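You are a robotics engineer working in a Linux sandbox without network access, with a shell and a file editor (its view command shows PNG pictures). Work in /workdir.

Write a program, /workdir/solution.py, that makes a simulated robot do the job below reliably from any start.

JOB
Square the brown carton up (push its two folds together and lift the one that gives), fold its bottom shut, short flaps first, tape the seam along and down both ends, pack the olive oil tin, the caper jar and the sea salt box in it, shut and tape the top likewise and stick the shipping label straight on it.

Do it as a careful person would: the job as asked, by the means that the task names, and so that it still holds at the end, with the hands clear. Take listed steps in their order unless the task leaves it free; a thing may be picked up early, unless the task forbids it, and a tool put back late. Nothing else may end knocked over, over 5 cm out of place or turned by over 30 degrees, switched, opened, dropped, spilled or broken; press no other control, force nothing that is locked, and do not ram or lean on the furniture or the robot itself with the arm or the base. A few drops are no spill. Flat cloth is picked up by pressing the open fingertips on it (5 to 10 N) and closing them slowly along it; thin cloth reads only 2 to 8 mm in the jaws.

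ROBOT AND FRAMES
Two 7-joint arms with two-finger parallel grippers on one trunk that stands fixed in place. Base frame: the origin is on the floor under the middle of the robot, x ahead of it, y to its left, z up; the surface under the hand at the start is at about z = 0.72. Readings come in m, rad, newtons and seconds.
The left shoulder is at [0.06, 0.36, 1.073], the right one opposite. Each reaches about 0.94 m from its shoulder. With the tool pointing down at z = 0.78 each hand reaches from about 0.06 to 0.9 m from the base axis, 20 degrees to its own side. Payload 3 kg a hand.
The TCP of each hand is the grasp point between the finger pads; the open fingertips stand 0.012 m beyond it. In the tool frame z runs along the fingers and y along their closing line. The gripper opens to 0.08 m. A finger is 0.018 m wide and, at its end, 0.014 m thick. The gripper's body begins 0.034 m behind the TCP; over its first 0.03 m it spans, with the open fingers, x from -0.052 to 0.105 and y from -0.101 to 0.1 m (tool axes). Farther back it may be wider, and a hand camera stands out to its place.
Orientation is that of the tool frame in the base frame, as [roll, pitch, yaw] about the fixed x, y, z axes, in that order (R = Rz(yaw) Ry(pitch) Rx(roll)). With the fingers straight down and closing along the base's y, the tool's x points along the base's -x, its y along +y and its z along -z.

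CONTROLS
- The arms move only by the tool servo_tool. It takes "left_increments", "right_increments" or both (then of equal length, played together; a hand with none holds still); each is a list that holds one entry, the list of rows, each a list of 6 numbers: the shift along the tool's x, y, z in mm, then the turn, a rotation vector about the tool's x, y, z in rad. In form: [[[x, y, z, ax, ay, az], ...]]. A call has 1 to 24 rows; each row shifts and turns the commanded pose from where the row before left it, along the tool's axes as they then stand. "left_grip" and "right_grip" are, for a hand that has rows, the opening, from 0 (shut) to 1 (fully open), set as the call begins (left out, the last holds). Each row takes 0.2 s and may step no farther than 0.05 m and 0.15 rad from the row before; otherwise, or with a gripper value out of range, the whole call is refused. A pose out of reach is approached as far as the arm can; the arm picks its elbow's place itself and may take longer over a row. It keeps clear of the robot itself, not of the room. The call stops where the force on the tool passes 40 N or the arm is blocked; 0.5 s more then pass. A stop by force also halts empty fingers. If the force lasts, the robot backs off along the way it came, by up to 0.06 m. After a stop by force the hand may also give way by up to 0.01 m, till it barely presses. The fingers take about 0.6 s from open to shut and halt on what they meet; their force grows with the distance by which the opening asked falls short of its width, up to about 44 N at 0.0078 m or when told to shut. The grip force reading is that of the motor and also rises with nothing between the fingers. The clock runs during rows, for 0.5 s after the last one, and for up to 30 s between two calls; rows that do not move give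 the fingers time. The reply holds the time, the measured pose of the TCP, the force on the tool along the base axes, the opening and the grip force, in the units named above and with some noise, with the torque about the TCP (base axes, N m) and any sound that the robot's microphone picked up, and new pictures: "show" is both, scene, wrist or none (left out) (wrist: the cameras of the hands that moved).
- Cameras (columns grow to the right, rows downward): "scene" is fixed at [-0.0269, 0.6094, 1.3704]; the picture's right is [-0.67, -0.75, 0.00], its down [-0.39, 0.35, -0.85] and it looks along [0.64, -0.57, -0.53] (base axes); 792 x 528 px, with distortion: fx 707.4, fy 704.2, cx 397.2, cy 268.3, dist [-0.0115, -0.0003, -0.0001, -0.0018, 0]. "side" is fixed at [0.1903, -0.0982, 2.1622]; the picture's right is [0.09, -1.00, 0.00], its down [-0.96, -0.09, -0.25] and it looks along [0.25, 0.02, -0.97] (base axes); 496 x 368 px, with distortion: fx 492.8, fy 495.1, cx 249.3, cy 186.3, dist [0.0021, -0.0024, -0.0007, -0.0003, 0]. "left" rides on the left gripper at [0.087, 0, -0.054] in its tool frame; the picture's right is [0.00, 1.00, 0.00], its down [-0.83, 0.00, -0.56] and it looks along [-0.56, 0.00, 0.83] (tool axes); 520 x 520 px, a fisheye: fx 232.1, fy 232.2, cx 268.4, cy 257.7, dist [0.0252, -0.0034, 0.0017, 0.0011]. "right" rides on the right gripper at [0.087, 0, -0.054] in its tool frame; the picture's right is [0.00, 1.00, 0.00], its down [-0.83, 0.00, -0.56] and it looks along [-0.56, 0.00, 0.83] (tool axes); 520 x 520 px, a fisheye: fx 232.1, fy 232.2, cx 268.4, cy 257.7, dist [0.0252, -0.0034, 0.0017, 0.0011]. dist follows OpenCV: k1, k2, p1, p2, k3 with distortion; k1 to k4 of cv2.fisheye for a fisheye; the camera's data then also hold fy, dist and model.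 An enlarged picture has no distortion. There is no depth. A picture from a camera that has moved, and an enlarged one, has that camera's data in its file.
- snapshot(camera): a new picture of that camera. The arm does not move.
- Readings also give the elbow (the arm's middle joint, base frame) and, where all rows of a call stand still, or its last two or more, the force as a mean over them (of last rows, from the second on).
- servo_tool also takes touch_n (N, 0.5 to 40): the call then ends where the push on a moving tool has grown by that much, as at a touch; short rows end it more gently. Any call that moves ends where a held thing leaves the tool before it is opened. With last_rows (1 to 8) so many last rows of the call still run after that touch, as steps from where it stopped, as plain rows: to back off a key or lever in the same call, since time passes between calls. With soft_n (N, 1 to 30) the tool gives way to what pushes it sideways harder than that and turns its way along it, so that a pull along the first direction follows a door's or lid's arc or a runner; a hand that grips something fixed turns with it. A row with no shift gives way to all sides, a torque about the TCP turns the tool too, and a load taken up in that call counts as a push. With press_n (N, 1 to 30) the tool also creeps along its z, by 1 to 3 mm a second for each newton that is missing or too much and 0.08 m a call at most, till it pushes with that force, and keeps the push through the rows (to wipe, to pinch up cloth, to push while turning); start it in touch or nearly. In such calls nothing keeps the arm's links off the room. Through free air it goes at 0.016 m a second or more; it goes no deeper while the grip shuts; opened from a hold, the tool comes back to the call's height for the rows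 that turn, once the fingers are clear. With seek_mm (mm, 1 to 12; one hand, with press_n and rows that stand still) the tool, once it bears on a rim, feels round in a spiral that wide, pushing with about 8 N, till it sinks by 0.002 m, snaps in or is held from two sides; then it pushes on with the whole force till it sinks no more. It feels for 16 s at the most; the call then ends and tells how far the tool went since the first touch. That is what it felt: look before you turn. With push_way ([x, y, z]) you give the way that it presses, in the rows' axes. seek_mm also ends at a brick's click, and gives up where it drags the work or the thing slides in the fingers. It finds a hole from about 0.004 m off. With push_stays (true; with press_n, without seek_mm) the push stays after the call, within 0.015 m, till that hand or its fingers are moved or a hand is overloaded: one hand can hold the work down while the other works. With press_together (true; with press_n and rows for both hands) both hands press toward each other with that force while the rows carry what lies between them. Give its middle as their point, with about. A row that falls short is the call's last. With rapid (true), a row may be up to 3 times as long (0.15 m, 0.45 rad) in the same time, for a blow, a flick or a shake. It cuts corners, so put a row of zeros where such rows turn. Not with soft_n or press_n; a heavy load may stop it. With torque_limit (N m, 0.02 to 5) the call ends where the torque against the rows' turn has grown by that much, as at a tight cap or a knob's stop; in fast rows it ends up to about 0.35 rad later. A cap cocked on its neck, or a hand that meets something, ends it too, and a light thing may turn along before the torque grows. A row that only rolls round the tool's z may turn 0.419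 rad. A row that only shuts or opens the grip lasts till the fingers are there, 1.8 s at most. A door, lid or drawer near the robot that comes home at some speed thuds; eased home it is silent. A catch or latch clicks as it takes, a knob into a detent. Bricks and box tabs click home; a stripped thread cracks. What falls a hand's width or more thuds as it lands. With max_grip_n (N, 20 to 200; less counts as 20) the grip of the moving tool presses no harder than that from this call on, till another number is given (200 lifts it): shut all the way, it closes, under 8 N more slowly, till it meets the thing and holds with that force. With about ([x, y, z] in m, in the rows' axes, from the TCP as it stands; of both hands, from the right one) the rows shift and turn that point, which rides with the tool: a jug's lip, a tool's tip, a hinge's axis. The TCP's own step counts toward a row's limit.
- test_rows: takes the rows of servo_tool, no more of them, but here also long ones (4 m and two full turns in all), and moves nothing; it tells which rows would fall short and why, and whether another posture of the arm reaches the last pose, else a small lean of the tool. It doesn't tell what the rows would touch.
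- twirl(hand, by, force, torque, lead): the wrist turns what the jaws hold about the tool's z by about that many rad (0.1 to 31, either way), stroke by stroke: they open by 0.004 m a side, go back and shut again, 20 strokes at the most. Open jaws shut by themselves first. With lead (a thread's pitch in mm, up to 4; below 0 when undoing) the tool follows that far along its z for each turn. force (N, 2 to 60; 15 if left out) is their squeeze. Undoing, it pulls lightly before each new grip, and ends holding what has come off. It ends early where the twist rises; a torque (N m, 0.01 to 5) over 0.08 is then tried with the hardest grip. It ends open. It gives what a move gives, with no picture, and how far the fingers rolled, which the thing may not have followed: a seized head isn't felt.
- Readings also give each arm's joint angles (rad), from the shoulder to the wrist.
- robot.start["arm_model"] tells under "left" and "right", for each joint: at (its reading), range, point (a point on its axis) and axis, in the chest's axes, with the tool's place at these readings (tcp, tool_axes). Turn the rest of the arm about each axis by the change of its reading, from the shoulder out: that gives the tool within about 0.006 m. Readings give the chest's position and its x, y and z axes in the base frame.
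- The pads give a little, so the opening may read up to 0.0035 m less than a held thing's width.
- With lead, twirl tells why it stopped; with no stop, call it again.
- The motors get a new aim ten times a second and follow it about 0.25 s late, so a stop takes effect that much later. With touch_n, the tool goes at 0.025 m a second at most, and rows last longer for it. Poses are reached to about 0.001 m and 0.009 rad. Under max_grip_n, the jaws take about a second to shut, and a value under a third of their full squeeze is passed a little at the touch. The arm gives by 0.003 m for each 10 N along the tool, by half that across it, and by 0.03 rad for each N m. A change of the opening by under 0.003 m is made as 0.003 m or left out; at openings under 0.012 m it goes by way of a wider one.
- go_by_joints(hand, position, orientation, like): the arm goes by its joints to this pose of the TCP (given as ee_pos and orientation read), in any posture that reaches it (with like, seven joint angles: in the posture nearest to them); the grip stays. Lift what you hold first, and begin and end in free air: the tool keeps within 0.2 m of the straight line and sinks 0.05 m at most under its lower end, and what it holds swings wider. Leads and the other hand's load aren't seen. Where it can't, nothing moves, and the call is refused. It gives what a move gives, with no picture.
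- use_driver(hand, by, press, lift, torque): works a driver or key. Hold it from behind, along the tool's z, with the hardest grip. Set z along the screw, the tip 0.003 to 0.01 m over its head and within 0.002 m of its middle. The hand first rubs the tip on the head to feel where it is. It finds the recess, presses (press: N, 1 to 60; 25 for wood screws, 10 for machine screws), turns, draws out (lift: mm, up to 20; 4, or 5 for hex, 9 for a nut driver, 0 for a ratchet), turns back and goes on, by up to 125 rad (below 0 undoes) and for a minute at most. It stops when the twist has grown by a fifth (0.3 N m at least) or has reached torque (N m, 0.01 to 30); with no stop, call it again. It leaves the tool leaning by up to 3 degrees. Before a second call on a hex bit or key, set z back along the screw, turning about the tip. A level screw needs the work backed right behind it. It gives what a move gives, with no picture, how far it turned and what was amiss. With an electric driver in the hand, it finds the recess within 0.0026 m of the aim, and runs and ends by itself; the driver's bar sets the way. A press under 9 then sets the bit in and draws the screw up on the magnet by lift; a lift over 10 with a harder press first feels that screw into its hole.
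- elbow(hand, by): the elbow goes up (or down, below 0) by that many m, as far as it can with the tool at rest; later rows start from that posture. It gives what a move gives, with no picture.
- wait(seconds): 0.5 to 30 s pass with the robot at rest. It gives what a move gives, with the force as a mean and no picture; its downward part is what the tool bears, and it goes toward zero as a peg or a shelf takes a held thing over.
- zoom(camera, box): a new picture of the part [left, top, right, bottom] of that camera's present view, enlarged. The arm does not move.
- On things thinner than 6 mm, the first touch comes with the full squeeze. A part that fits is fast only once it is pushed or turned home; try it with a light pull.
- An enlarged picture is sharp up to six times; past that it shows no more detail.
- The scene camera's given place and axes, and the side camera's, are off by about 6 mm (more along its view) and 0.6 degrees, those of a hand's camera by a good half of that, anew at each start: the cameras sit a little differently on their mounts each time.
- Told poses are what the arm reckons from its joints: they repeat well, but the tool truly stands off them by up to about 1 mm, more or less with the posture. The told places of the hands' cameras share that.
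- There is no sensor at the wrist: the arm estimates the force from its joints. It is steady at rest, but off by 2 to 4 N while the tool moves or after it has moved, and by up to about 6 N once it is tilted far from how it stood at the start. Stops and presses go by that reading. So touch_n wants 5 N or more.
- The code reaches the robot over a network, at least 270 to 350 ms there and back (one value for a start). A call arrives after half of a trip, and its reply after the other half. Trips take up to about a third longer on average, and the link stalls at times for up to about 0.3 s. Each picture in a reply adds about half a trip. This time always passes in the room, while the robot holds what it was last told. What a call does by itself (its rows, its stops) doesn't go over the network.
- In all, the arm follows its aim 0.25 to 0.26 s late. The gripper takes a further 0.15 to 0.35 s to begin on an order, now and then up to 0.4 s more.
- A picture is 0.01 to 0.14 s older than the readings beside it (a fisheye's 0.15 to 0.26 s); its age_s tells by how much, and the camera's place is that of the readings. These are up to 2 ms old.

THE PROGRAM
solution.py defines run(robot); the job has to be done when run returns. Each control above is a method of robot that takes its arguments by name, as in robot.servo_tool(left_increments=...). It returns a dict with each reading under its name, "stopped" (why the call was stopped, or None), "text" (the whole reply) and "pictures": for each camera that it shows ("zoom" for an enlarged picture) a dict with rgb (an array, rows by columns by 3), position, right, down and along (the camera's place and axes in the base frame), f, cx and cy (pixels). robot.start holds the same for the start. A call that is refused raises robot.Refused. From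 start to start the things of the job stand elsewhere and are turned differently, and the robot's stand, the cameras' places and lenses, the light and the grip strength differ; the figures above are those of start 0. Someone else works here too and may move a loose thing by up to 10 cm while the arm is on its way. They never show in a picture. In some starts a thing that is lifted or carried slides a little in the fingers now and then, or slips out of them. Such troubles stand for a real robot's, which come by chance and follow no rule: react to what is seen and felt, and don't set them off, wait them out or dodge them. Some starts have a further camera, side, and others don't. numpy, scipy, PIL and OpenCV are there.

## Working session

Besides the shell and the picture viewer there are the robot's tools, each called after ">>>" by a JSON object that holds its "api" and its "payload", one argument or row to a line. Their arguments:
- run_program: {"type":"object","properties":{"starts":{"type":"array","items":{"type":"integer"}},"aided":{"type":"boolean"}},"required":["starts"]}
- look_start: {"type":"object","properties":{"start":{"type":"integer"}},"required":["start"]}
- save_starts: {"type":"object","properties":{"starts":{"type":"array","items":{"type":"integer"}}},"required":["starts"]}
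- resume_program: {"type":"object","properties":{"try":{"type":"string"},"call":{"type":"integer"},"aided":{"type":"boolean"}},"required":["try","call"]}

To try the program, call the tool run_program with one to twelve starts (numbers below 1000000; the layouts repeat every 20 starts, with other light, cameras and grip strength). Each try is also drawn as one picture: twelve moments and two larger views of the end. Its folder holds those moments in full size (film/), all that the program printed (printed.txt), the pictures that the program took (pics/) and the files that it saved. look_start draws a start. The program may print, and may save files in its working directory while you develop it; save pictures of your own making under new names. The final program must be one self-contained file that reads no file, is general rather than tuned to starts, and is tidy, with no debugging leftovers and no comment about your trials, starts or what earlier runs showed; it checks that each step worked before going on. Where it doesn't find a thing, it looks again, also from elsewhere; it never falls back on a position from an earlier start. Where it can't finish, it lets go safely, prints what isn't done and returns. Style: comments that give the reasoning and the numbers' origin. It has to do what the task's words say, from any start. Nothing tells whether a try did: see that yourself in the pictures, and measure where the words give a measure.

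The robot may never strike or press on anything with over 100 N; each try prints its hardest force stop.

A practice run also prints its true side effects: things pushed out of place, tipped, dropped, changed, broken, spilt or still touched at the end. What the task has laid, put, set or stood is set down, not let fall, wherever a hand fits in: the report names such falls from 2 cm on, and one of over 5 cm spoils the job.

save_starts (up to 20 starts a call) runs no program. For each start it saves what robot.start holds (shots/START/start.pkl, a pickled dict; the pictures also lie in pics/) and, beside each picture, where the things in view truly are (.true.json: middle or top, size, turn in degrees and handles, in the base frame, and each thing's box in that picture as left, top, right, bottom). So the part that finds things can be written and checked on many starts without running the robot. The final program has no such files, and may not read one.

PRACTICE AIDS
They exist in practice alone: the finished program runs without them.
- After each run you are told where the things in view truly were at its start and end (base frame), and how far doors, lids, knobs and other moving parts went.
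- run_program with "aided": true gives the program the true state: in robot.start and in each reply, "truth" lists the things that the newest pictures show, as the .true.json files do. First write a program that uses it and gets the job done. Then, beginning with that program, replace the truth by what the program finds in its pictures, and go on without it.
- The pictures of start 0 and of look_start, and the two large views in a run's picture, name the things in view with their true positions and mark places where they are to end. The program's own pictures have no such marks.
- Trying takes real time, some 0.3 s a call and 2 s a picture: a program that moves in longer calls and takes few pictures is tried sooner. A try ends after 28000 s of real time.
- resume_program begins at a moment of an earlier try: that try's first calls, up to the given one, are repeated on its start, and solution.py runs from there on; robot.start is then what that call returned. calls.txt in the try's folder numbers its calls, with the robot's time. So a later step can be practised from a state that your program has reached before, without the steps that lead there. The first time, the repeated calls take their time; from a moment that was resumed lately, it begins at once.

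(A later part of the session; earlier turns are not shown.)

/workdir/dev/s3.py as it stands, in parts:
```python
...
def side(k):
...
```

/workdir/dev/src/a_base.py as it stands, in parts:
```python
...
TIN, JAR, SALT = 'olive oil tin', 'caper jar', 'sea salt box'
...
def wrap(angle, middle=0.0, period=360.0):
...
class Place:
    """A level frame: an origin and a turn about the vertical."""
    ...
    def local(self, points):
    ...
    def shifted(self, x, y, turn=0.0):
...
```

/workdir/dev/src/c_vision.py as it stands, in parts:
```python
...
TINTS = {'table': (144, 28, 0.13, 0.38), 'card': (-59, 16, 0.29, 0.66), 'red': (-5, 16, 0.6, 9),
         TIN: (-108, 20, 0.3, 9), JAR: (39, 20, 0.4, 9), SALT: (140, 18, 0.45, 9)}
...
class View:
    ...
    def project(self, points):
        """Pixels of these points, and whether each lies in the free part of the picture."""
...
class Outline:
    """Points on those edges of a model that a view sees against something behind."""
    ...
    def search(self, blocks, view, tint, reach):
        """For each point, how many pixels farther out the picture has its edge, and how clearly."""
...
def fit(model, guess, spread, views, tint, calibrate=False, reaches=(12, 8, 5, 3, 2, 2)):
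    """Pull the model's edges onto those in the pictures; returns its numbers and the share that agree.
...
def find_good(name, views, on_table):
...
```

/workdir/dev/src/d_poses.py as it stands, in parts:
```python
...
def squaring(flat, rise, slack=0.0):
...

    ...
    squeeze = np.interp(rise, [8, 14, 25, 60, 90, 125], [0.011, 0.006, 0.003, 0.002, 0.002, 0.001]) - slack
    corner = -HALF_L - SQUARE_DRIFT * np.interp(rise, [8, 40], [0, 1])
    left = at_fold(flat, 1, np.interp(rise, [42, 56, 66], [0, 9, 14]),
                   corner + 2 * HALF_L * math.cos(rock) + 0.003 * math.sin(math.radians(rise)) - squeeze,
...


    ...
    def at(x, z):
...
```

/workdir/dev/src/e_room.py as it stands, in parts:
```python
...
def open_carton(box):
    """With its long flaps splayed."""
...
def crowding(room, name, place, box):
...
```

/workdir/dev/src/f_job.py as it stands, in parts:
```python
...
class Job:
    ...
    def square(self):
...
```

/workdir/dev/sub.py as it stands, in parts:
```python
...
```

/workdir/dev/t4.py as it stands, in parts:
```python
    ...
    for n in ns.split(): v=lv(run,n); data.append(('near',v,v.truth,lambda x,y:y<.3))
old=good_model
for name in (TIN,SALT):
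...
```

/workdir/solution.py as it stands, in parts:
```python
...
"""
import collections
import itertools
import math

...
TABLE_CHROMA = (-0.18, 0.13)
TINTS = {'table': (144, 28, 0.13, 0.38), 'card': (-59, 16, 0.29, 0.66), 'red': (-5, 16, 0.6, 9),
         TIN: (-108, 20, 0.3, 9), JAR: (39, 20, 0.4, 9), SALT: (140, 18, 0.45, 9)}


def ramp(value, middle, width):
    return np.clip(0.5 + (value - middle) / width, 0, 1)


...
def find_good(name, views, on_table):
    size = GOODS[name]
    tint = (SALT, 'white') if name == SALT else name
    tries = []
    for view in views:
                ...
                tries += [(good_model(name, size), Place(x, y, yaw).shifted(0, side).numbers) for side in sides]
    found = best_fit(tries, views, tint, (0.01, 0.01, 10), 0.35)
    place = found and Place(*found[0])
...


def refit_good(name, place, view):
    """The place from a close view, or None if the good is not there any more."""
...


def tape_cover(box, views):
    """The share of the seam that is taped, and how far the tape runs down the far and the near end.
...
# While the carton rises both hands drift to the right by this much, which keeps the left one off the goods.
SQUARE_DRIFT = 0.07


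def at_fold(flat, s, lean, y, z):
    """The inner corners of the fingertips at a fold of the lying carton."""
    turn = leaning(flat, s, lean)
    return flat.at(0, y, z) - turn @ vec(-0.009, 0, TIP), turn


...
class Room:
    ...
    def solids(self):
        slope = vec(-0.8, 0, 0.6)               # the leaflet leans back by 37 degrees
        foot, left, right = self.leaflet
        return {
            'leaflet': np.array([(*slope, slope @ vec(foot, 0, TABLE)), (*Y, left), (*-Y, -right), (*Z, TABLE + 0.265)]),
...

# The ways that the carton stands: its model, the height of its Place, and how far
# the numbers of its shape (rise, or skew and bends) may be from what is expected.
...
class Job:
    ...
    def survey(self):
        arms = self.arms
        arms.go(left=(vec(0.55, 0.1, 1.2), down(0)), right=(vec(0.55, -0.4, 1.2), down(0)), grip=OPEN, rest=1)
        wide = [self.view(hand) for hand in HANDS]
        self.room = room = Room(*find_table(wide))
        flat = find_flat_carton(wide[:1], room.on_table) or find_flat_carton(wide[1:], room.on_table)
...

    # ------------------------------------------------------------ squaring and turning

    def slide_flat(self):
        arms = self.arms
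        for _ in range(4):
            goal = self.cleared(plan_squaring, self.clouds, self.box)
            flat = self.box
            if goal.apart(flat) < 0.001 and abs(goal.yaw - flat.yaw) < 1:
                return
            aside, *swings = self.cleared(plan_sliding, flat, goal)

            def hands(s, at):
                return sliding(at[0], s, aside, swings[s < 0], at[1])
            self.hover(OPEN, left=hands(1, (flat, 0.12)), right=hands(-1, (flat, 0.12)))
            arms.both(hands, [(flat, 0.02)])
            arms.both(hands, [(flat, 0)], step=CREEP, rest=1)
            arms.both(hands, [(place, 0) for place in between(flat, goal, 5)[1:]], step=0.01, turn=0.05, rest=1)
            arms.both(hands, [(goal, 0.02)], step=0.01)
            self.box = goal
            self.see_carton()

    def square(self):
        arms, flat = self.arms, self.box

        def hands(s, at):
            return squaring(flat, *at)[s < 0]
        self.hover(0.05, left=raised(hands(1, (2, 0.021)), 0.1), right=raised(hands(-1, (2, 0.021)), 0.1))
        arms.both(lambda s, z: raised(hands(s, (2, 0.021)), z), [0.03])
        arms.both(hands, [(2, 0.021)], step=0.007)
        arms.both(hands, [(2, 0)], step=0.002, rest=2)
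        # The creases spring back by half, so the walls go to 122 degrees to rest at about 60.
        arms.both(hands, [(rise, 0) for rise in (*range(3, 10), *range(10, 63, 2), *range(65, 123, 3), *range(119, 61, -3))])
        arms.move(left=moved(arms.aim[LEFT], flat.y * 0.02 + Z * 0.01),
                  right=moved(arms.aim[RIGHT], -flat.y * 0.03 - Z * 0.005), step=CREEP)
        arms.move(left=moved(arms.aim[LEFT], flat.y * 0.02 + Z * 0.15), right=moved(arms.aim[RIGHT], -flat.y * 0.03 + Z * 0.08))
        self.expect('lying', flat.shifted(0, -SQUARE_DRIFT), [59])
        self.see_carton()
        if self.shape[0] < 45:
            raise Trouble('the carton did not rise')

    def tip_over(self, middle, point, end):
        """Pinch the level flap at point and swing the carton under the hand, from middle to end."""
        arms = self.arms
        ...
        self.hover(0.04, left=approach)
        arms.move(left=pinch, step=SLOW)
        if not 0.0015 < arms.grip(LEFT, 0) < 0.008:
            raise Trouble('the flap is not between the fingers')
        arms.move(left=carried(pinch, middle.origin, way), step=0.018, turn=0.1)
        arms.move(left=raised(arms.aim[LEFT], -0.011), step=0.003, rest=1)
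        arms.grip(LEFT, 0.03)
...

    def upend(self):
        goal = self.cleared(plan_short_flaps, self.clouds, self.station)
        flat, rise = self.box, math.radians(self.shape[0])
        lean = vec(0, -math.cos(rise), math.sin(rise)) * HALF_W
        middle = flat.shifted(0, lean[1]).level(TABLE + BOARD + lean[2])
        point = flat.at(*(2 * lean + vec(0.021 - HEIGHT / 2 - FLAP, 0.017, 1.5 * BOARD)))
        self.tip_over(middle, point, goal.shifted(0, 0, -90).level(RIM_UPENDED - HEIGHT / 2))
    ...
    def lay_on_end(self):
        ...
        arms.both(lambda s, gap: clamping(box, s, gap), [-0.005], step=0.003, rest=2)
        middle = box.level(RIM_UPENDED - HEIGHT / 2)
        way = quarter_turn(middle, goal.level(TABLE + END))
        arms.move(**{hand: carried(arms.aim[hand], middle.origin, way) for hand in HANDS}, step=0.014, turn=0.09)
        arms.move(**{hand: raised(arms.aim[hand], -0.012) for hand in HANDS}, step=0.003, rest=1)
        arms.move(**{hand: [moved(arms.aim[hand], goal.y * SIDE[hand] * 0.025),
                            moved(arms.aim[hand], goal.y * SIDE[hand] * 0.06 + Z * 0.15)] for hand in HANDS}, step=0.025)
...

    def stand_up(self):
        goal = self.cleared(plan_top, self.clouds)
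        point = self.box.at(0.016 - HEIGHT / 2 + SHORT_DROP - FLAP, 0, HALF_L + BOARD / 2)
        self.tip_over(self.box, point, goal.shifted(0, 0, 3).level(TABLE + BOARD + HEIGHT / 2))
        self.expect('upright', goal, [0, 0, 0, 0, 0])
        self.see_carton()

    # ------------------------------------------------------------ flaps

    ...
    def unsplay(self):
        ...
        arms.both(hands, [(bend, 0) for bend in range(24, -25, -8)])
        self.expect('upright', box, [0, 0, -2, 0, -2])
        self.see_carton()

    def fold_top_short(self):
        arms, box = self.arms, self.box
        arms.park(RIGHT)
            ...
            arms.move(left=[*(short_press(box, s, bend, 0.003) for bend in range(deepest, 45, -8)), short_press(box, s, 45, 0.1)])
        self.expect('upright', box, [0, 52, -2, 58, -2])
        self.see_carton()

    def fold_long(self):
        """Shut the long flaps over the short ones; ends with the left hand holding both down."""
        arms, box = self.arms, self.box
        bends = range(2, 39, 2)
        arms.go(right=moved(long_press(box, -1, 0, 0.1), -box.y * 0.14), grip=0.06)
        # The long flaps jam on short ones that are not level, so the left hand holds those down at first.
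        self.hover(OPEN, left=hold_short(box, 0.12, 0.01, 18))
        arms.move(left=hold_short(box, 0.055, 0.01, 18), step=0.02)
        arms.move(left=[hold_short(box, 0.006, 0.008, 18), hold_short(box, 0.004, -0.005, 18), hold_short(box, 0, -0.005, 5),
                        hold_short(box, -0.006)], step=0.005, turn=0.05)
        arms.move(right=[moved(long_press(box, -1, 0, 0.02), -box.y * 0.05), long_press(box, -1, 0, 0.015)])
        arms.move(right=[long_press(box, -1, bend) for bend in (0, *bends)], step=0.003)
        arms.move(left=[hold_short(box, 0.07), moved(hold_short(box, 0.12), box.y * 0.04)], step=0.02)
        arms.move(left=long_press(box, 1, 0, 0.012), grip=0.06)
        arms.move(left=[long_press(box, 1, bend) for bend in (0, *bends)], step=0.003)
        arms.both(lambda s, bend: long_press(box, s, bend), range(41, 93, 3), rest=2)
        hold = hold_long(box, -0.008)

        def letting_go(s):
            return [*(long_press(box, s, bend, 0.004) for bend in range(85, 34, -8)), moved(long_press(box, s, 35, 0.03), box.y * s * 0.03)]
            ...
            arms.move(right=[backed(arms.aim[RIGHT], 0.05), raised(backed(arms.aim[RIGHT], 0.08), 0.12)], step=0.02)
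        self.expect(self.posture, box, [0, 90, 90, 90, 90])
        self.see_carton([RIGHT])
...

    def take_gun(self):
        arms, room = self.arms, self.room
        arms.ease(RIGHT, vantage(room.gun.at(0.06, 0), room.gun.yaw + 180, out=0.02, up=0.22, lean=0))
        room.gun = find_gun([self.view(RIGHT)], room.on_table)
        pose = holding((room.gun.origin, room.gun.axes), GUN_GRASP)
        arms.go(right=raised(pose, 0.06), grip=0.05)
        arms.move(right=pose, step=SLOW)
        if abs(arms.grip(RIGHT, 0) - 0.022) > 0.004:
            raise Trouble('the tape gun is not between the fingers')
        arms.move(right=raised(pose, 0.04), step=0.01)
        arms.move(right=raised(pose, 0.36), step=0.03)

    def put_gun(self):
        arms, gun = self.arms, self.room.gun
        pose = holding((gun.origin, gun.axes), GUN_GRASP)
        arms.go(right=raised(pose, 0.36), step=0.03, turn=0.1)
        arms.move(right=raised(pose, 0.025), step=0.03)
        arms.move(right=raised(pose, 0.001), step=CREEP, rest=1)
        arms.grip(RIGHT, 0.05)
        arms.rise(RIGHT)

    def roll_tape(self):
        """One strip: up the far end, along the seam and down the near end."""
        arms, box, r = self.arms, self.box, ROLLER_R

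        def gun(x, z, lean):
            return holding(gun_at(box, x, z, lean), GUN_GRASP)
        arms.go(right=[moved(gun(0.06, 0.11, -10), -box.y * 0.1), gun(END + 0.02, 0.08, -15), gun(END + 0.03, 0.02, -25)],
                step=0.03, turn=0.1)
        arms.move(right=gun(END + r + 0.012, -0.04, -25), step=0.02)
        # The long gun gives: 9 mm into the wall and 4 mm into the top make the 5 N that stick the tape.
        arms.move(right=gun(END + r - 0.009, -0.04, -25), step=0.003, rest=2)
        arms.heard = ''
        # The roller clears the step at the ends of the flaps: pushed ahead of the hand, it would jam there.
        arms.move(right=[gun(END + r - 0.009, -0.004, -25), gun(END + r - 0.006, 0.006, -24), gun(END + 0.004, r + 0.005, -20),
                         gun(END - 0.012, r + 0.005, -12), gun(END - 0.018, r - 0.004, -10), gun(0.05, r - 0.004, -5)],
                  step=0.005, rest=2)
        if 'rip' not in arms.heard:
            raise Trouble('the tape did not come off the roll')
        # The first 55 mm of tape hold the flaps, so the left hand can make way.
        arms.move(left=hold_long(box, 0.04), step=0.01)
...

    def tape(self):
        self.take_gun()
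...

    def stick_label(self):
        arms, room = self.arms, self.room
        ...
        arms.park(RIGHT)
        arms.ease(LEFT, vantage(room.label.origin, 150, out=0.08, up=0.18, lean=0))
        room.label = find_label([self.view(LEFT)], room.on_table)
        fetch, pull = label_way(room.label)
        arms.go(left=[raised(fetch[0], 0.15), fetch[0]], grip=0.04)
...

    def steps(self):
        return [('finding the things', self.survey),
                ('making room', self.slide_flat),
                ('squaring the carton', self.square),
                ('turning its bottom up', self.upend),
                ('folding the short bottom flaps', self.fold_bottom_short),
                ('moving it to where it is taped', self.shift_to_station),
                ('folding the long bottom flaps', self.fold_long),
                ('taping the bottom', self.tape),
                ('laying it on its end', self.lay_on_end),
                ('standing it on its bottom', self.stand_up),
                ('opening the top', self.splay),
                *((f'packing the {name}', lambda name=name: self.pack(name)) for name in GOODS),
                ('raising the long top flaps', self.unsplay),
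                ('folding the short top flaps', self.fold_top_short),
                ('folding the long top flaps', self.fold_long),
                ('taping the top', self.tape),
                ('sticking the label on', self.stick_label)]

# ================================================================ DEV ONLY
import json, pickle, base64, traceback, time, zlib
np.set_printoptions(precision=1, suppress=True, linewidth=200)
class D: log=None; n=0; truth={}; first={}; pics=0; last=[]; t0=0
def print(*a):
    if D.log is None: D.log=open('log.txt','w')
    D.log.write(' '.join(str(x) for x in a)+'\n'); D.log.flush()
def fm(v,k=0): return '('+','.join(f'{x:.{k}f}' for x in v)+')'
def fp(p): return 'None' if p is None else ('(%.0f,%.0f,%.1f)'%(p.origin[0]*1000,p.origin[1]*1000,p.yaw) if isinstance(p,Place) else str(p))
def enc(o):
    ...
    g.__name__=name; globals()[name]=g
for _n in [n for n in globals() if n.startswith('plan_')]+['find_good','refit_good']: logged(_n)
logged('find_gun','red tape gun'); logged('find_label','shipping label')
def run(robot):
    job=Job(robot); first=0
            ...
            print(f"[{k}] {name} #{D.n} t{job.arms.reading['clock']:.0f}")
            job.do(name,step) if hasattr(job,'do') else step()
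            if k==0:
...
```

```bash
cd /workdir/dev; python3 - <<'E'
s=open('t4.py').read().split('old=good_model')[0]
s+='''
import inspect
src=open('src/c_vision.py').read(); a=src.index('    def search('); b=src.index('def fit(')
base=src[a:b]
def ev(name):
    E={'wide':[],'near':[]}
    for k,v,T,on in data:
        v.tints={}
        if name not in T or T[name]['centre'][2]>.755: continue
        t=T[name]; true=Place(*t['centre'][:2],t['yaw']).shifted(-.0055*(name==TIN),0)
        if not v.project(true.at(0,0,.04))[1]: continue
        p=find_good(name,[v],on); E[k].append([*true.local(p.origin)[:2]*1000,wrap(p.yaw-true.yaw,period=180)*(name!=JAR)] if p else [np.nan]*3)
    return ' '.join(f'{k} none{np.isnan(e)[:,0].sum()} rms{np.sqrt(np.nanmean(np.square(e),0)).round(1)} max{np.nanmax(np.abs(e),0).round(1)}' for k,e in E.items())
for K,pen in ((0,.8),(0,.97),(.3,.97)):
    code=base.replace("0.8 * self.bare",f"{pen} * self.bare").replace("axis=-1)\\n",f"axis=-1) + {K}*(colour[:,1:-1].mean(-1)+25)*np.maximum(own[:,:-2]-own[:,2:],0)\\n",1)
    exec('class O2(Outline):\\n'+code); Outline.search=O2.search
    for tt in ((-108,20,.3,9),(-120,35,.18,9),(-125,40,.13,9)):
        TINTS[TIN]=tt; print(K,pen,tt,ev(TIN))
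    print(K,pen,'salt',ev(SALT)); print(K,pen,'jar',ev(JAR))
'''
open('t5.py','w').write(s)
E
python3 t5.py
```

```text
0 0.8 (-108, 20, 0.3, 9) wide none0 rms[3.4 5.1 2.6] max[ 8.6 11.7  7.4] near none2 rms[3.4 4.2 0.3] max[6.2 7.4 0.7]
0 0.8 (-120, 35, 0.18, 9) wide none0 rms[3.4 5.1 2.6] max[ 8.6 11.7  7.4] near none2 rms[2.4 1.1 0.3] max[4.6 1.8 0.6]
0 0.8 (-125, 40, 0.13, 9) wide none0 rms[3.4 5.1 2.6] max[ 8.6 11.7  7.4] near none2 rms[2.4 1.1 0.3] max[4.6 1.8 0.6]
0 0.8 salt wide none0 rms[2.4 3.  2.5] max[6.2 7.1 9.7] near none0 rms[0.9 0.6 0.6] max[1.6 1.  0.8]
0 0.8 jar wide none0 rms[2.6 2.7 0. ] max[5.3 6.3 0. ] near none0 rms[0.4 0.9 0. ] max[0.6 1.2 0. ]
0 0.97 (-108, 20, 0.3, 9) wide none0 rms[3.6 4.7 3.2] max[ 8.5 11.7  8. ] near none2 rms[3.4 4.2 0.4] max[6.2 7.4 0.7]
0 0.97 (-120, 35, 0.18, 9) wide none0 rms[3.6 4.7 3.2] max[ 8.5 11.7  8. ] near none2 rms[2.4 1.1 0.3] max[4.7 1.8 0.6]
0 0.97 (-125, 40, 0.13, 9) wide none0 rms[3.6 4.7 3.2] max[ 8.5 11.7  8. ] near none2 rms[2.4 1.1 0.3] max[4.5 1.8 0.7]
0 0.97 salt wide none0 rms[2.5 2.7 2.4] max[6.1 5.1 9.1] near none0 rms[0.8 0.7 0.5] max[1.5 1.  0.7]
0 0.97 jar wide none0 rms[2.6 2.7 0. ] max[5.2 6.4 0. ] near none0 rms[0.4 0.9 0. ] max[0.6 1.2 0. ]
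0.3 0.97 (-108, 20, 0.3, 9) wide none0 rms[3.4 3.9 2.7] max[6.6 9.3 5.4] near none2 rms[3.4 3.5 0.8] max[6.1 6.  2. ]
0.3 0.97 (-120, 35, 0.18, 9) wide none0 rms[3.4 3.9 2.7] max[6.6 9.3 5.4] near none2 rms[2.2 0.9 0.6] max[3.9 1.6 1.2]
0.3 0.97 (-125, 40, 0.13, 9) wide none0 rms[3.4 3.9 2.7] max[6.6 9.3 5.4] near none2 rms[1.6 1.1 1. ] max[2.5 1.9 2.2]
0.3 0.97 salt wide none0 rms[2.6 3.3 2.8] max[ 6.3  8.7 10.5] near none0 rms[0.9 0.6 0.4] max[1.3 0.9 0.6]
0.3 0.97 jar wide none0 rms[2.6 2.9 0. ] max[5.3 9.5 0. ] near none0 rms[1.6 1.  0. ] max[2.2 1.1 0. ]
```

```bash
cd /workdir/dev; cp -r src src_bak1; python3 - <<'E'
from sub import *
sub('c',"TIN: (-108, 20, 0.3, 9)","TIN: (-120, 35, 0.18, 9)")
sub('c',"'card': (-59, 16, 0.29, 0.66),","'card': (-59, 16, 0.29, 0.66), 'tape': (-59, 16, 0.6, 9),\n        ")
between('c','def refit_good(','def tape_cover(','''def refit(model, place, tint, first, close):
    """The place from the view that found it and a close one; None if by the close one it is not there any more."""
    numbers, agree = fit(model, place.numbers, (0.005, 0.005, 4), [close], tint)
    if agree < 0.3 or Place(*numbers).apart(place) > 0.012:
        return None
    return Place(*fit(model, numbers, (0.005, 0.005, 4), [first, close], tint, reaches=(5, 3, 2, 2))[0], place.origin[2])


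def likeliest(model, shape, near, views):
    """Where within 0.18 m and 90 degrees of a place the carton of this shape lies best inside its colour."""
    cloud = dots(model(vec(0, 0, 0, *shape)), 0.02)
    cloud = cloud[::len(cloud) // 200]
    shifts = np.array([(x, y, 0) for x, y in around(near, 0.18, 0.015)])
    scores = {}
    for yaw in near.yaw + np.arange(-81, 91, 9):
        points = shifts[:, None] + cloud @ rot(Z, yaw).T
        score = sum(np.where(free, match, 0.5).mean(1) for match, free in
                    (view.sample(view.tint(('card', 'tape')), points) for view in views))
        scores[score.max()] = vec(*shifts[score.argmax(), :2], yaw, *shape)
    return scores[max(scores)]


def lies_in(name, box, views):
    """Whether 3 square cm of a good's colour show through the carton's opening."""
    ticks = np.stack(np.meshgrid(np.arange(-HALF_L, HALF_L, GRID), np.arange(-HALF_W, HALF_W, GRID), 0), -1)[:, :, 0]
    return any((view.sample(view.tint(name), box.spread(ticks))[0] > 0.5).sum() * GRID ** 2 > 0.0003 for view in views)


''')
sub('c',"""    size = GOODS[name]
    tint = (SALT, 'white') if name == SALT else name
    tries""","""    size = GOODS[name]
    tries""")
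sub('c',"best_fit(tries, views, tint, (0.01, 0.01, 10), 0.35)","best_fit(tries, views, GOOD_TINTS[name], (0.01, 0.01, 10), 0.35)")
sub('c',"\n\ndef ramp(","\nGOOD_TINTS = {TIN: TIN, JAR: JAR, SALT: (SALT, 'white')}\n\n\ndef ramp(")
sub('c',"SALT: (140, 18, 0.45, 9)}\n\nGOOD","SALT: (140, 18, 0.45, 9)}\nGOOD")

between('f','# The ways that the carton stands','    # ------------------------------------------------------------ squaring and turning','''# The ways that the carton stands, in their order: its model, the height of its Place, how far the
# numbers of its shape (rise, or skew and bends) may be from what is expected, and the shapes that it rests in.
Posture = collections.namedtuple('Posture', 'model z spread shapes')
SHUT = (0, 90, 90, 90, 90)
POSTURES = {'lying': Posture(lying_carton, TABLE, (8,), ((2,), (22,), (40,), (59,))),
            'upended': Posture(standing_carton(RIM_UPENDED, 0), RIM_UPENDED, (6, 15, 10, 15, 10),
                               ((31, 0, 0, 0, 0), (0, 82, 0, 82, 0), (0, 88, 45, 88, 45), SHUT)),
            'on end': Posture(carton_on_end, TABLE + END, (4, 4, 4, 4), ((0, 0, 0, 0),)),
            'upright': Posture(standing_carton(RIM_UPRIGHT, 90), RIM_UPRIGHT, (2, 15, 10, 15, 10),
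                               ((0, 0, 0, 0, 0), (0, 0, -77, 0, -77), (0, 55, 0, 55, 0), (0, 60, 25, 60, 25), SHUT))}
TRIES = 4


class Job:
    def __init__(self, robot):
        self.arms, self.clouds, self.eyes = Arms(robot), Clouds(), {}
        self.room = self.posture = self.box = self.shape = None
        self.station = self.packing_place = self.wanted = None
        self.put_back = None                    # while something is held: how to be rid of it safely

    # ------------------------------------------------------------ troubles

    def do(self, name, step):
        """Do a step; after a trouble, let go, look where things are now and do it again from there."""
        postures = list(POSTURES)[list(POSTURES).index(self.posture):][:2] if self.posture else []
        for attempt in range(TRIES):
            try:
                if attempt and postures:
                    self.find_carton(postures)
                return step()
            except Trouble as trouble:
                print(f'{name}: {trouble}')
                self.let_go()
        raise Trouble(f'{name} failed {TRIES} times')

    def let_go(self):
        arms = self.arms
        put_back, self.put_back = self.put_back, None
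        try:
            if put_back:
                put_back()
        except Trouble:
            self.set_down(*(hand for hand in HANDS if arms.reading[hand + '_finger_force'] > 10))
        for hand in HANDS:
            with contextlib.suppress(Trouble):
                if arms.aim[hand][0][2] < CLEAR - 0.1:
                    arms.move(**{hand: backed(arms.aim[hand], 0.05)}, step=0.01)
            with contextlib.suppress(Trouble):
                arms.rise(hand)

    def set_down(self, *hands):
        """Lower what these hands hold till it bears on something, and open them."""
        arms = self.arms
        with contextlib.suppress(Trouble):
            if hands:
                drop = TABLE + 0.02 - min(arms.aim[hand][0][2] for hand in hands)
                arms.move(**{hand: raised(arms.aim[hand], drop) for hand in hands}, step=0.005, touch_n=7)
        for hand in hands:
            arms.grip(hand, min(OPEN, arms.opening(hand) + 0.025))

    # ------------------------------------------------------------ looking

    def view(self, hand):
        picture = self.arms.call('snapshot', camera=hand)['pictures'][hand]
        if hand not in self.eyes:
            self.eyes[hand] = Eye(picture['rgb'])
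        return View(picture, self.eyes[hand])

    def views_round(self, point, hands=HANDS):
        """Pictures of a point from the left and from the right."""
        self.arms.rise(*hands)
        for hand in hands:
            self.arms.ease(hand, vantage(point, 35 + 90 * SIDE[hand]))
        return [self.view(hand) for hand in hands]

    def seek(self, what, find, hand, near):
        """find(views) from over the place where a thing was, and failing that from higher up and other sides."""
        bearing = math.degrees(math.atan2(*(SHOULDER[hand] - near)[1::-1]))
        for turn, out, up in ((0, 0.06, 0.24), (0, 0.12, 0.4), (60, 0.1, 0.36), (-60, 0.1, 0.36)):
            pose = vantage(vec(*near[:2], TABLE), bearing + turn, out, up, lean=0)
            while not within_reach(hand, pose) and out < 0.4:
                out += 0.02
                pose = vantage(vec(*near[:2], TABLE), bearing + turn, out, up, lean=0)
            with contextlib.suppress(Trouble):
                self.arms.ease(hand, pose)
            view = self.view(hand)
            place = find([view])
            if place:
                return place, view
        raise Trouble(f'the {what} is nowhere to be seen')

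    def expect(self, posture, place, shape):
        self.posture, self.box, self.shape = posture, place.level(POSTURES[posture].z), vec(*shape)

    def carton_blocks(self):
        return POSTURES[self.posture].model(vec(*self.box.numbers, *self.shape))

    def carton_solid(self):
        corners = self.box.local(dots(self.carton_blocks(), 1))
        low, high = corners.min(0), corners.max(0)
        return prism(self.box.shifted(*(low + high)[:2] / 2), *(high - low)[:2] / 2, self.box.origin[2] + high[2])

    def locate(self, posture, guess, views):
        # Shut flaps show no edges of their own, and those of the tape would mislead them.
        spread = np.where(guess[3:] > 89, 0.01, posture.spread)
        return fit(posture.model, guess, (0.02, 0.02, 5, *spread), views, 'card', reaches=(16, 12, 8, 5, 3, 2, 2))

    def see_carton(self, hands=HANDS, views=None):
        """Measure the carton, which has to be about as expected; returns the views."""
        corners = dots(self.carton_blocks(), 1)
        views = views or self.views_round(vec(*corners.mean(0)[:2], np.clip(corners[:, 2].max(), TABLE + 0.05, RIM_UPENDED)), hands)
        numbers, agree = self.locate(POSTURES[self.posture], vec(*self.box.numbers, *self.shape), views)
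        if agree < 0.45:
            raise Trouble('the carton is not as expected')
        self.expect(self.posture, Place(*numbers[:3]), numbers[3:])
        return views

    def find_carton(self, postures):
        """Search for the carton in these postures: round where it was, then round the middle of the table."""
        room = self.room
        for near in (self.box, Place(room.front + 0.2, (room.left + room.right) / 2, self.box.yaw)):
            views = self.views_round(vec(*near.origin[:2], RIM_UPENDED))
            found = [(*self.locate(POSTURES[name], likeliest(POSTURES[name].model, shape, near, views), views), name)
                     for name in postures for shape in POSTURES[name].shapes]
            numbers, agree, name = max(found, key=lambda result: result[1])
            if agree > 0.45:
                self.expect(name, Place(*numbers[:3]), numbers[3:])
                self.see_carton()
                return
        raise Trouble('the carton is nowhere to be seen')

    def hover(self, grip, **poses):
        """Go to poses over the carton and look once more: someone may have moved it meanwhile."""
        self.arms.go(grip=grip, rest=1, **poses)
        expected = vec(*self.box.numbers, *self.shape)
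        numbers, agree = fit(POSTURES[self.posture].model, expected, (0.01, 0.01, 3, *np.ones_like(self.shape)),
                             [self.view(hand) for hand in poses], 'card', reaches=(12, 6, 3, 2))
        print('  hover', fm((numbers - expected)[:2] * 1000, 1), '%.1f a%.2f' % (numbers[2] - expected[2], agree))
        if agree < 0.25 or Place(*numbers[:3]).apart(self.box) > 0.008:
            raise Trouble('the carton has been moved')

    def survey(self):
        arms = self.arms
        arms.go(left=(vec(0.55, 0.1, 1.2), down(0)), right=(vec(0.55, -0.4, 1.2), down(0)), grip=OPEN, rest=1)
        wide = [self.view(hand) for hand in HANDS]
        self.room = room = Room(*find_table(wide))
        middle = vec(room.front + 0.2, (room.left + room.right) / 2, TABLE)
        flat = (find_flat_carton(wide[:1], room.on_table) or find_flat_carton(wide[1:], room.on_table)
                or self.seek('carton', lambda views: find_flat_carton(views, room.on_table), RIGHT, middle)[0])
        # Seen with the hands turned in several ways, the carton tells how the cameras sit on them.
        near = self.views_round(flat.at(0, -HALF_W, 0.05))
        for eye in self.eyes.values():
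            eye.mount[:] = 0
        numbers, agree = fit(lying_carton, vec(*flat.numbers, 2), (0.02, 0.02, 5, 0.1), wide + near, 'card', calibrate=True)
        if agree < 0.6:
            raise Trouble('the pictures of the carton do not agree')
        self.expect('lying', Place(*numbers[:3]), numbers[3:])

        def found(what, find, hand, aside):
            place = find(wide[hand == RIGHT:][:1]) or find(wide + near)
            if not place:
                arms.park(LEFT if hand == RIGHT else RIGHT)
                place = self.seek(what, find, hand, middle + vec(0.08, aside, 0))[0]
            return place
        room.gun = found('tape gun', lambda views: find_gun(views, room.on_table), RIGHT, -0.28)
        room.label = found('label', lambda views: find_label(views, room.on_table), LEFT, 0.15)
        for name in GOODS:
            room.goods[name] = found(name, lambda views: find_good(name, views, room.on_table), LEFT, 0.28)
        room.leaflet = find_leaflet(wide[1], room) or find_leaflet(wide[0], room)
        bottom, top = plan_bottom(room, self.clouds), plan_top(room, self.clouds)
        if bottom.choice is None or top.choice is None:
            raise Trouble('there is no room to tape the carton')
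        self.station, self.packing_place = bottom.choice, top.choice
        plans = bottom, top, plan_short_flaps(room, self.clouds, self.station), plan_clamping(room, self.clouds, self.station)
        self.wanted = np.vstack([plan.points for plan in plans if plan.choice])

    # ------------------------------------------------------------ the goods

    def cleared(self, planner, *arguments):
        """The planner's choice, with the goods that are in its way set aside."""
        self.room.stuck = set()
        while True:
            plan = planner(self.room, *arguments)
            if plan.choice is None:
                raise Trouble(f'there is no room ({planner.__name__})')
            stuck = next((name for name in plan.blocking if not self.set_aside(name, plan.points)), None)
            if not stuck:
                return plan.choice
            self.room.stuck.add(stuck)

    def see_good(self, name):
        self.arms.park(RIGHT)
        self.room.goods[name], view = self.seek(name, lambda views: find_good(name, views, self.room.on_table),
                                                LEFT, self.room.goods[name].origin)
        return view

    def take(self, name, view, grip, packing):
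        """Grip the good that was just found in this view, and lift it off the table."""
        arms, goods = self.arms, self.room.goods
        pose = good_grip(name, goods[name], *grip, packing)
        arms.go(left=[raised(pose, 0.2), raised(pose, 0.09)], grip=0.074, rest=1)
        place = refit(good_model(name, GOODS[name]), goods[name], GOOD_TINTS[name], view, self.view(LEFT))
        if not place:
            raise Trouble(f'the {name} has been moved')
        goods[name] = place
        pose = good_grip(name, place, *grip, packing)
        arms.move(left=raised(pose, 0.05), step=0.02)
        arms.move(left=pose, step=0.01)
        self.put_back = lambda: self.put(name, good_grip(name, place, *grip[:2], 0, packing), 1.0)
        arms.grip(LEFT, 0, max_grip_n=PACKING[name].force)
        arms.move(left=raised(pose, 0.03), step=0.01)
        self.check_held(name)

    def check_held(self, name):
        if abs(self.arms.opening(LEFT) - GOODS[name][1]) > 0.006:
            self.put_back = None
            self.arms.grip(LEFT, 0.074, max_grip_n=200)
            raise Trouble(f'the {name} is not between the fingers')

    def put(self, name, pose, height):
        """Carry a good over at that height and set it down; if it has slid in the fingers, it touches early."""
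        arms = self.arms
        arms.move(left=raised(arms.aim[LEFT], height - arms.aim[LEFT][0][2]), step=0.03)
        self.check_held(name)
        arms.go(left=raised(pose, height - pose[0][2]), step=0.03, turn=0.1)
        self.check_held(name)
        arms.move(left=raised(pose, 0.05), step=0.015)
        arms.move(left=pose, step=CREEP, touch_n=10)
        pose, self.put_back = arms.aim[LEFT], None
        arms.grip(LEFT, GOODS[name][1] + 0.007, max_grip_n=200)
        arms.move(left=raised(pose, 0.04), step=0.01)
        arms.rise(LEFT)

    def set_aside(self, name, needed):
        """Move a good off the needed points; False if it can't be taken or has nowhere to go."""
        room = self.room
        view = self.see_good(name)
        grip = plan_pick(room, name, self.carton_solid(), False).choice
        spot = grip and plan_parking(room, name, grip, self.carton_solid(), needed, self.wanted, self.packing_place).choice
        if spot:
            self.take(name, view, grip, False)
            self.put(name, raised(good_grip(name, spot, *grip[:2], 0, False), 0.001), TABLE + 0.2)
            room.goods[name] = spot
        return bool(spot)

    def pack(self, name):
        room, packing = self.room, PACKING[name]
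        if name in room.goods:
            view = self.see_good(name)
            plan = plan_pick(room, name, open_carton(self.box), True)
            if plan.choice is None or plan.blocking:
                if plan.choice is None:
                    self.set_aside(name, dots(self.carton_blocks()))
                self.cleared(plan_pick, name, open_carton(self.box), True)
                view = self.see_good(name)
                plan = plan_pick(room, name, open_carton(self.box), True)
            if plan.choice is None or plan.blocking:
                raise Trouble(f'the hand does not fit at the {name}')
            self.take(name, view, plan.choice, True)
            # A tin that goes in spout first is longer by the spout on that side.
            x = packing.x - 0.012 * (name == TIN and plan.choice[0] == 0)
            self.put(name, top_grip(self.box.shifted(x, 0), packing.z, packing.put_lean), 1.0)
        was = room.goods.pop(name, None)
        if not lies_in(name, self.box, self.see_carton()):
            room.goods[name] = was or self.box
            raise Trouble(f'the {name} is not in the carton')

''')
between('f','    def slide_flat(','    def upend(','''    def slide_flat(self):
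        """Slide the flat carton, under both hands, to where they fit at its folds."""
        arms = self.arms
        for _ in range(5):
            goal = self.cleared(plan_squaring, self.clouds, self.box)
            flat = self.box
            if goal.apart(flat) < 0.001 and abs(goal.yaw - flat.yaw) < 1:
                return
            aside, *swings = self.cleared(plan_sliding, flat, goal)

            def hands(s, at):
                return sliding(at[0], s, aside, swings[s < 0], at[1])
            self.hover(OPEN, left=hands(1, (flat, 0.1)), right=hands(-1, (flat, 0.1)))
            arms.both(hands, [(flat, 0.02)], step=0.02)
            arms.both(hands, [(flat, 0)], step=CREEP, rest=1)
            arms.both(hands, [(place, 0) for place in between(flat, goal, 5)[1:]], step=0.01, turn=0.05, rest=1)
            arms.both(hands, [(goal, 0.02)], step=0.01)
            self.box = goal
            self.see_carton()
        raise Trouble('the flat carton does not slide')

    def square(self):
        arms = self.arms
        if self.shape[0] < 6:
            self.slide_flat()
        start = self.shape[0]
        if start >= 45:
            return
        flat = self.box.shifted(0, drift(start))

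        def hands(s, at):
            return squaring(flat, *at)[s < 0]
        self.hover(0.05, left=raised(hands(1, (start, 0.021)), 0.1), right=raised(hands(-1, (start, 0.021)), 0.1))
        arms.both(lambda s, z: raised(hands(s, (start, 0.021)), z), [0.03], step=0.02)
        arms.both(hands, [(start, 0.021)], step=0.005)
        arms.both(hands, [(start, 0)], step=0.002, rest=2)
        # The creases spring back by half, so the walls go to 121 degrees to rest at about 60.
        rises = [rise for rise in (*range(3, 10), *range(10, 71, 2), *range(73, 122, 3)) if rise > start]
        arms.both(hands, [(rise, 0) for rise in (*rises, *range(118, 69, -3), 67, 64, 62, 60)])
        arms.move(left=moved(arms.aim[LEFT], flat.y * 0.02 + Z * 0.01),
                  right=moved(arms.aim[RIGHT], -flat.y * 0.03 - Z * 0.005), step=CREEP)
        arms.move(left=moved(arms.aim[LEFT], flat.y * 0.02 + Z * 0.15), right=moved(arms.aim[RIGHT], -flat.y * 0.03 + Z * 0.08))
        self.expect('lying', flat.shifted(0, -SQUARE_DRIFT), [59])
        self.see_carton()
        if self.shape[0] < 45:
            raise Trouble('the carton did not rise')

    def pinch_flap(self):
        self.put_back = lambda: self.set_down(LEFT)
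        self.arms.grip(LEFT, 0)
        self.check_flap()

    def check_flap(self):
        if not 0.0015 < self.arms.opening(LEFT) < 0.008:
            self.put_back = None
            self.arms.grip(LEFT, 0.03)
            raise Trouble('the flap is not between the fingers')

    def tip_over(self, middle, point, end):
        """Pinch the level flap at point and swing the carton under the hand, from middle to end."""
        arms = self.arms
        arms.park(RIGHT)
        arms.ease(LEFT, (vec(*point[:2], CLEAR) + vec(-0.03, 0.05, 0), down(-90)))
        way = quarter_turn(middle, end)
        for swing in (-20, -35, -8, -50):
            pinch = level_pinch(middle, point, swing)
            before = moved(pinch, -middle.x * 0.045)
            approach = [(before[0] + Z * 0.15 - middle.x * 0.02, rot(middle.y, 40) @ pinch[1]), before]
            if arms.can(LEFT, [*approach, pinch, *carried(pinch, middle.origin, way)]):
                break
        else:
            raise Trouble('the arm cannot turn the carton from where it is')
        self.hover(0.04, left=approach)
        arms.move(left=pinch, step=SLOW)
        self.pinch_flap()
        poses = carried(pinch, middle.origin, way)
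        for part in (poses[:2], poses[2:]):
            arms.move(left=part, step=0.018, turn=0.1)
            self.check_flap()
        arms.move(left=raised(arms.aim[LEFT], -0.011), step=0.003, rest=1)
        self.put_back = None
        arms.grip(LEFT, 0.03)
        arms.move(left=raised(arms.aim[LEFT], 0.05), step=0.02)

''')
sub('f','''    def upend(self):
''','''    def upend(self):
        if self.posture == 'lying':
            self.square()
        else:
            return
''')
sub('f','''        if self.posture == 'lying':
            self.square()
        else:
            return
''','''        if self.posture != 'lying':
            return
        self.square()
''')
sub('f','''        arms = self.arms
        self.nudge(self.cleared(plan_clamping''','''        arms = self.arms
        if self.posture != 'upended':
            return
        self.nudge(self.cleared(plan_clamping''')
sub('f','''        middle = box.level(RIM_UPENDED - HEIGHT / 2)
        way =''','''        self.put_back = lambda: self.set_down(*HANDS)
        middle = box.level(RIM_UPENDED - HEIGHT / 2)
        way =''')
sub('f','''        arms.move(**{hand: [moved(arms.aim[hand], goal.y''','''        self.put_back = None
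        arms.move(**{hand: [moved(arms.aim[hand], goal.y''')
sub('f','''    def stand_up(self):
        goal = self.cleared(plan_top, self.clouds)
''','''    def stand_up(self):
        if self.posture != 'on end':
            return
        self.packing_place = goal = self.cleared(plan_top, self.clouds)
        for name, place in list(self.room.goods.items()):
            if crowding(self.room, name, place, goal) > 8:
                self.set_aside(name, sweep(self.clouds.top, goal)())
''')
sub('f','''        arms.move(left=pinch, step=SLOW)
        if not 0.0015 < arms.grip(LEFT, 0) < 0.008:
            raise Trouble('the flap is not between the fingers')
        arms.move(left=raised(upright_pinch(goal, 1), 0.001), step=0.015, turn=0.08, rest=1)
''','''        arms.move(left=pinch, step=SLOW)
        self.pinch_flap()
        arms.move(left=raised(upright_pinch(goal, 1), 0.001), step=0.015, turn=0.08, rest=1)
        self.put_back = None
''')
sub('f','''        self.box = goal
        self.see_carton()

    def splay''','''        self.box = goal
        self.see_carton()
        if self.box.apart(goal) > 0.015 or abs(self.box.yaw - goal.yaw) > 5:
            raise Trouble('the carton did not come along')

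    def splay''')
sub('f','''        self.expect('upright', box, [0, 0, -2, 0, -2])
        self.see_carton()
''','''        self.expect('upright', box, [0, 0, -2, 0, -2])
        self.see_carton()
        if min(self.shape[2], self.shape[4]) < -25:
            raise Trouble('the long flaps did not come up')
''')
sub('f','''        self.expect('upright', box, [0, 52, -2, 58, -2])
        self.see_carton()
''','''        self.expect('upright', box, [0, 52, -2, 58, -2])
        self.see_carton()
        if min(self.shape[1], self.shape[3]) < 35:
            raise Trouble('the short flaps did not fold')
''')
between('f','    def fold_long(','        hold = hold_long(box, -0.008)','''    def fold_long(self):
        """Shut the long flaps over the short ones; ends with the left hand holding both down."""
        arms, box = self.arms, self.box
        bends = (0, *range(2, 39, 2))
        arms.go(right=moved(long_press(box, -1, 0, 0.1), -box.y * 0.14), grip=0.06)
        # The long flaps jam on short ones that are not level, so the left hand holds those down at first.
        held = max(self.shape[2], self.shape[4]) < 25
        self.hover(OPEN, left=hold_short(box, 0.12, 0.01, 18))
        if held:
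            arms.move(left=hold_short(box, 0.055, 0.01, 18), step=0.02)
            arms.move(left=[hold_short(box, 0.006, 0.008, 18), hold_short(box, 0.004, -0.005, 18), hold_short(box, 0, -0.005, 5),
                            hold_short(box, -0.006)], step=0.005, turn=0.05)
        arms.move(right=[moved(long_press(box, -1, 0, 0.02), -box.y * 0.05), long_press(box, -1, 0, 0.015)])
        arms.move(right=[long_press(box, -1, bend) for bend in bends], step=0.003)
        arms.move(left=[hold_short(box, 0.07)] * held + [moved(hold_short(box, 0.12), box.y * 0.04)], step=0.02)
        arms.move(left=long_press(box, 1, 0, 0.012), grip=0.06)
        arms.move(left=[long_press(box, 1, bend) for bend in bends], step=0.003)
        arms.both(lambda s, bend: long_press(box, s, bend), range(41, 93, 3), rest=2)
''')
sub('f',"self.expect(self.posture, box, [0, 90, 90, 90, 90])","self.expect(self.posture, box, SHUT)")
between('f','    def take_gun(','    def roll_tape(','''    def take_gun(self):
        """The left hand holds the flaps meanwhile, so this step looks after its own second tries."""
        arms, room = self.arms, self.room
        for _ in range(TRIES):
            place, view = self.seek('tape gun', lambda views: find_gun(views, room.on_table), RIGHT, room.gun.at(0.08, 0))
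            room.gun = place
            pose = holding((place.origin, place.axes), GUN_GRASP)
            arms.go(right=[raised(pose, 0.2), raised(pose, 0.1)], grip=0.05, rest=1)
            place = refit(gun_model, place, 'red', view, self.view(RIGHT))
            if place:
                room.gun, pose = place, holding((place.origin, place.axes), GUN_GRASP)
                arms.move(right=raised(pose, 0.05), step=0.02)
                arms.move(right=pose, step=SLOW)
                self.put_back = self.put_gun
                arms.grip(RIGHT, 0)
                for height, step in ((0.04, 0.01), (0.36, 0.03)):
                    if self.has_gun():
                        arms.move(right=raised(pose, height), step=step)
                if self.has_gun():
                    return
                self.put_back = None
                arms.grip(RIGHT, 0.05)
        raise Trouble('the tape gun does not stay between the fingers')

    def has_gun(self):
        """Its handle is 22 mm thick; a gun that is twisted in the jaws forces them apart."""
        return 0.018 < self.arms.opening(RIGHT) < 0.0255

    def put_gun(self):
        arms, gun = self.arms, self.room.gun
        pose = holding((gun.origin, gun.axes), GUN_GRASP)
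        arms.rise(RIGHT)
        if arms.opening(RIGHT) > 0.018:
            arms.go(right=raised(pose, 0.36), step=0.03, turn=0.1)
            arms.move(right=raised(pose, 0.06), step=0.03)
            arms.move(right=raised(pose, 0.001), step=0.005, touch_n=10)
        self.put_back = None
        arms.grip(RIGHT, 0.05)
        arms.rise(RIGHT)

''')
between('f','    def tape(self)','    def stick_label(','''    def shut_and_tape(self):
        arms = self.arms
        if min(self.shape[2], self.shape[4]) < 80:
            self.fold_long()
        else:
            arms.park(RIGHT)
            arms.go(left=hold_long(self.box, 0.1), grip=OPEN)
            arms.move(left=hold_long(self.box, 0.02), step=0.02)
            arms.move(left=hold_long(self.box, -0.008), step=CREEP, rest=2)
        self.take_gun()
        self.roll_tape()
        arms.park(LEFT)
        self.put_gun()
        for hand in HANDS:
            arms.ease(hand, vantage(self.box.at(SIDE[hand] * 0.09, 0), self.box.yaw + 135 - 90 * SIDE[hand], 0.11, 0.16, 20))
        views = self.see_carton(views=[self.view(hand) for hand in HANDS])
        seam, *legs = tape_cover(self.box, views)
        print('  tape', fm((seam, *legs), 3), views[0].name)
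        if seam < 0.85 or min(legs) < 0.03:
            raise Trouble(f'the tape covers {seam:.0%} of the seam and runs {min(legs) * 1000:.0f} mm down one end')

''')
sub('f','''        arms.move(right=gun(END + r + 0.012, -0.04, -25), step=0.02)
''','''        if not self.has_gun():
            raise Trouble('the tape gun slipped')
        arms.move(right=gun(END + r + 0.012, -0.04, -25), step=0.02)
''')
sub('f','''        arms.ease(LEFT, vantage(room.label.origin, 150, out=0.08, up=0.18, lean=0))
        room.label = find_label([self.view(LEFT)], room.on_table)
''','''        room.label, _ = self.seek('label', lambda views: find_label(views, room.on_table), LEFT, room.label.origin)
''')
between('f','    def steps(',None,'''    def steps(self):
        return [('finding the things', self.survey),
                ('squaring the carton', self.square),
                ('turning its bottom up', self.upend),
                ('folding the short bottom flaps', self.fold_bottom_short),
                ('moving it to where it is taped', self.shift_to_station),
                ('shutting and taping the bottom', self.shut_and_tape),
                ('laying it on its end', self.lay_on_end),
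                ('standing it on its bottom', self.stand_up),
                ('opening the top', self.splay),
                *((f'packing the {name}', lambda name=name: self.pack(name)) for name in GOODS),
                ('raising the long top flaps', self.unsplay),
                ('folding the short top flaps', self.fold_top_short),
                ('shutting and taping the top', self.shut_and_tape),
                ('sticking the label on', self.stick_label)]


def run(robot):
    job = Job(robot)
    steps = job.steps()
    for k, (name, step) in enumerate(steps):
        try:
            job.do(name, step)
        except Trouble as trouble:
            print(f'{trouble}. Not done: ' + ', '.join(name for name, _ in steps[k:]))
            return
    print('The carton is packed, taped and labelled.')
''')
sub('a',"import collections\n","import collections\nimport contextlib\n")
sub('d',"    corner = -HALF_L - SQUARE_DRIFT * np.interp(rise, [8, 40], [0, 1])\n","    corner = -HALF_L - drift(rise)\n")
sub('d',"SQUARE_DRIFT = 0.07\n\n\n","SQUARE_DRIFT = 0.07\n\n\ndef drift(rise):\n    return np.interp(rise, [8, 40], [0, SQUARE_DRIFT])\n\n\n")
sub('e','''        foot, left, right = self.leaflet
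''','''        foot, left, right = self.leaflet or (self.front + 0.4, self.left - 0.25, self.right)
''')
sub('z',"['find_good','refit_good']: logged(_n)","['find_good']: logged(_n)\n_refit=refit\ndef refit(model,place,tint,a,b):\n    r=_refit(model,place,tint,a,b); n='red tape gun' if tint=='red' else tint if isinstance(tint,str) else SALT; print('  refit',b.name,fp(r),thing_error(r,n)); return r")
sub('z',"            job.do(name,step) if hasattr(job,'do') else step()","            job.do(name,step)")
sub('z',"def run(robot):","_do=Job.let_go\ndef let_go(self):\n    D.pics+=1; print(f'  TROUBLE{D.pics} #{D.n}',''.join(f'{f.name}:{f.lineno} ' for f in traceback.extract_tb(sys.exc_info()[2])[1:]))\n    for c in ('scene',*HANDS):\n        r=self.arms.call('snapshot',camera=c); cv2.imwrite(f'y{D.pics}_{c}.png',r['pictures'][c]['rgb'][...,::-1])\n    _do(self)\nJob.let_go=let_go\ndef run(robot):")
sub('z',"import json,","import sys, json,")
E
grep -n "leaflet" src/*.py | head -20; ./B; python3 -m pyflakes ../solution.py | head; python3 - <<'E'
import pickle
for i,r in pickle.load(open('/workdir/dev/rooms.pkl','rb')).items(): print('%.2f'%(r['leaflet'][0]-r['edges'][0]),'%.2f'%(r['leaflet'][1]-r['edges'][1]),end=' | ')
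E
```

```text
src/c_vision.py:345:def find_leaflet(view, room):
src/c_vision.py:346:    """The x of the foot of the leaflet that leans at the back of the table, and the y of its two ends."""
src/c_vision.py:351:    # Only the leaflet is white over 0.16 m across; the label is narrower.
src/e_room.py:31:    """One point for each cube of 8 mm, and only those lower than the leaflet's top, the highest thing there."""
src/e_room.py:74:        self.goods, self.gun, self.label, self.leaflet = {}, None, None, None
src/e_room.py:81:        slope = vec(-0.8, 0, 0.6)               # the leaflet leans back by 37 degrees
src/e_room.py:82:        foot, left, right = self.leaflet or (self.front + 0.4, self.left - 0.25, self.right)
src/e_room.py:84:            'leaflet': np.array([(*slope, slope @ vec(foot, 0, TABLE)), (*Y, left), (*-Y, -right), (*Z, TABLE + 0.265)]),
src/e_room.py:99:        return {name: gap(points if name == 'leaflet' else low, solid) for name, solid in solids.items()}
src/f_job.py:172:        room.leaflet = find_leaflet(wide[1], room) or find_leaflet(wide[0], room)
src/f_job.py:651:        # As on the leaflet, it goes in the middle of one half of the top. It hangs at 47 degrees:
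0.49 -0.30 | 0.48 -0.30 | 0.47 -0.30 | 0.50 -0.31 | 0.49 -0.29 | 0.50 -0.31 | 0.49 -0.30 | 0.48 -0.29 | 0.43 -0.30 | 0.49 -0.31 | 0.48 -0.33 | 0.48 -0.29 | 0.46 -0.29 | 0.48 -0.31 | 0.42 -0.33 | 0.48 -0.30 | 0.48 -0.29 | 0.47 -0.34 | 0.45 -0.31 | 0.49 -0.31 | 
python3.13: No module named pyflakes
```

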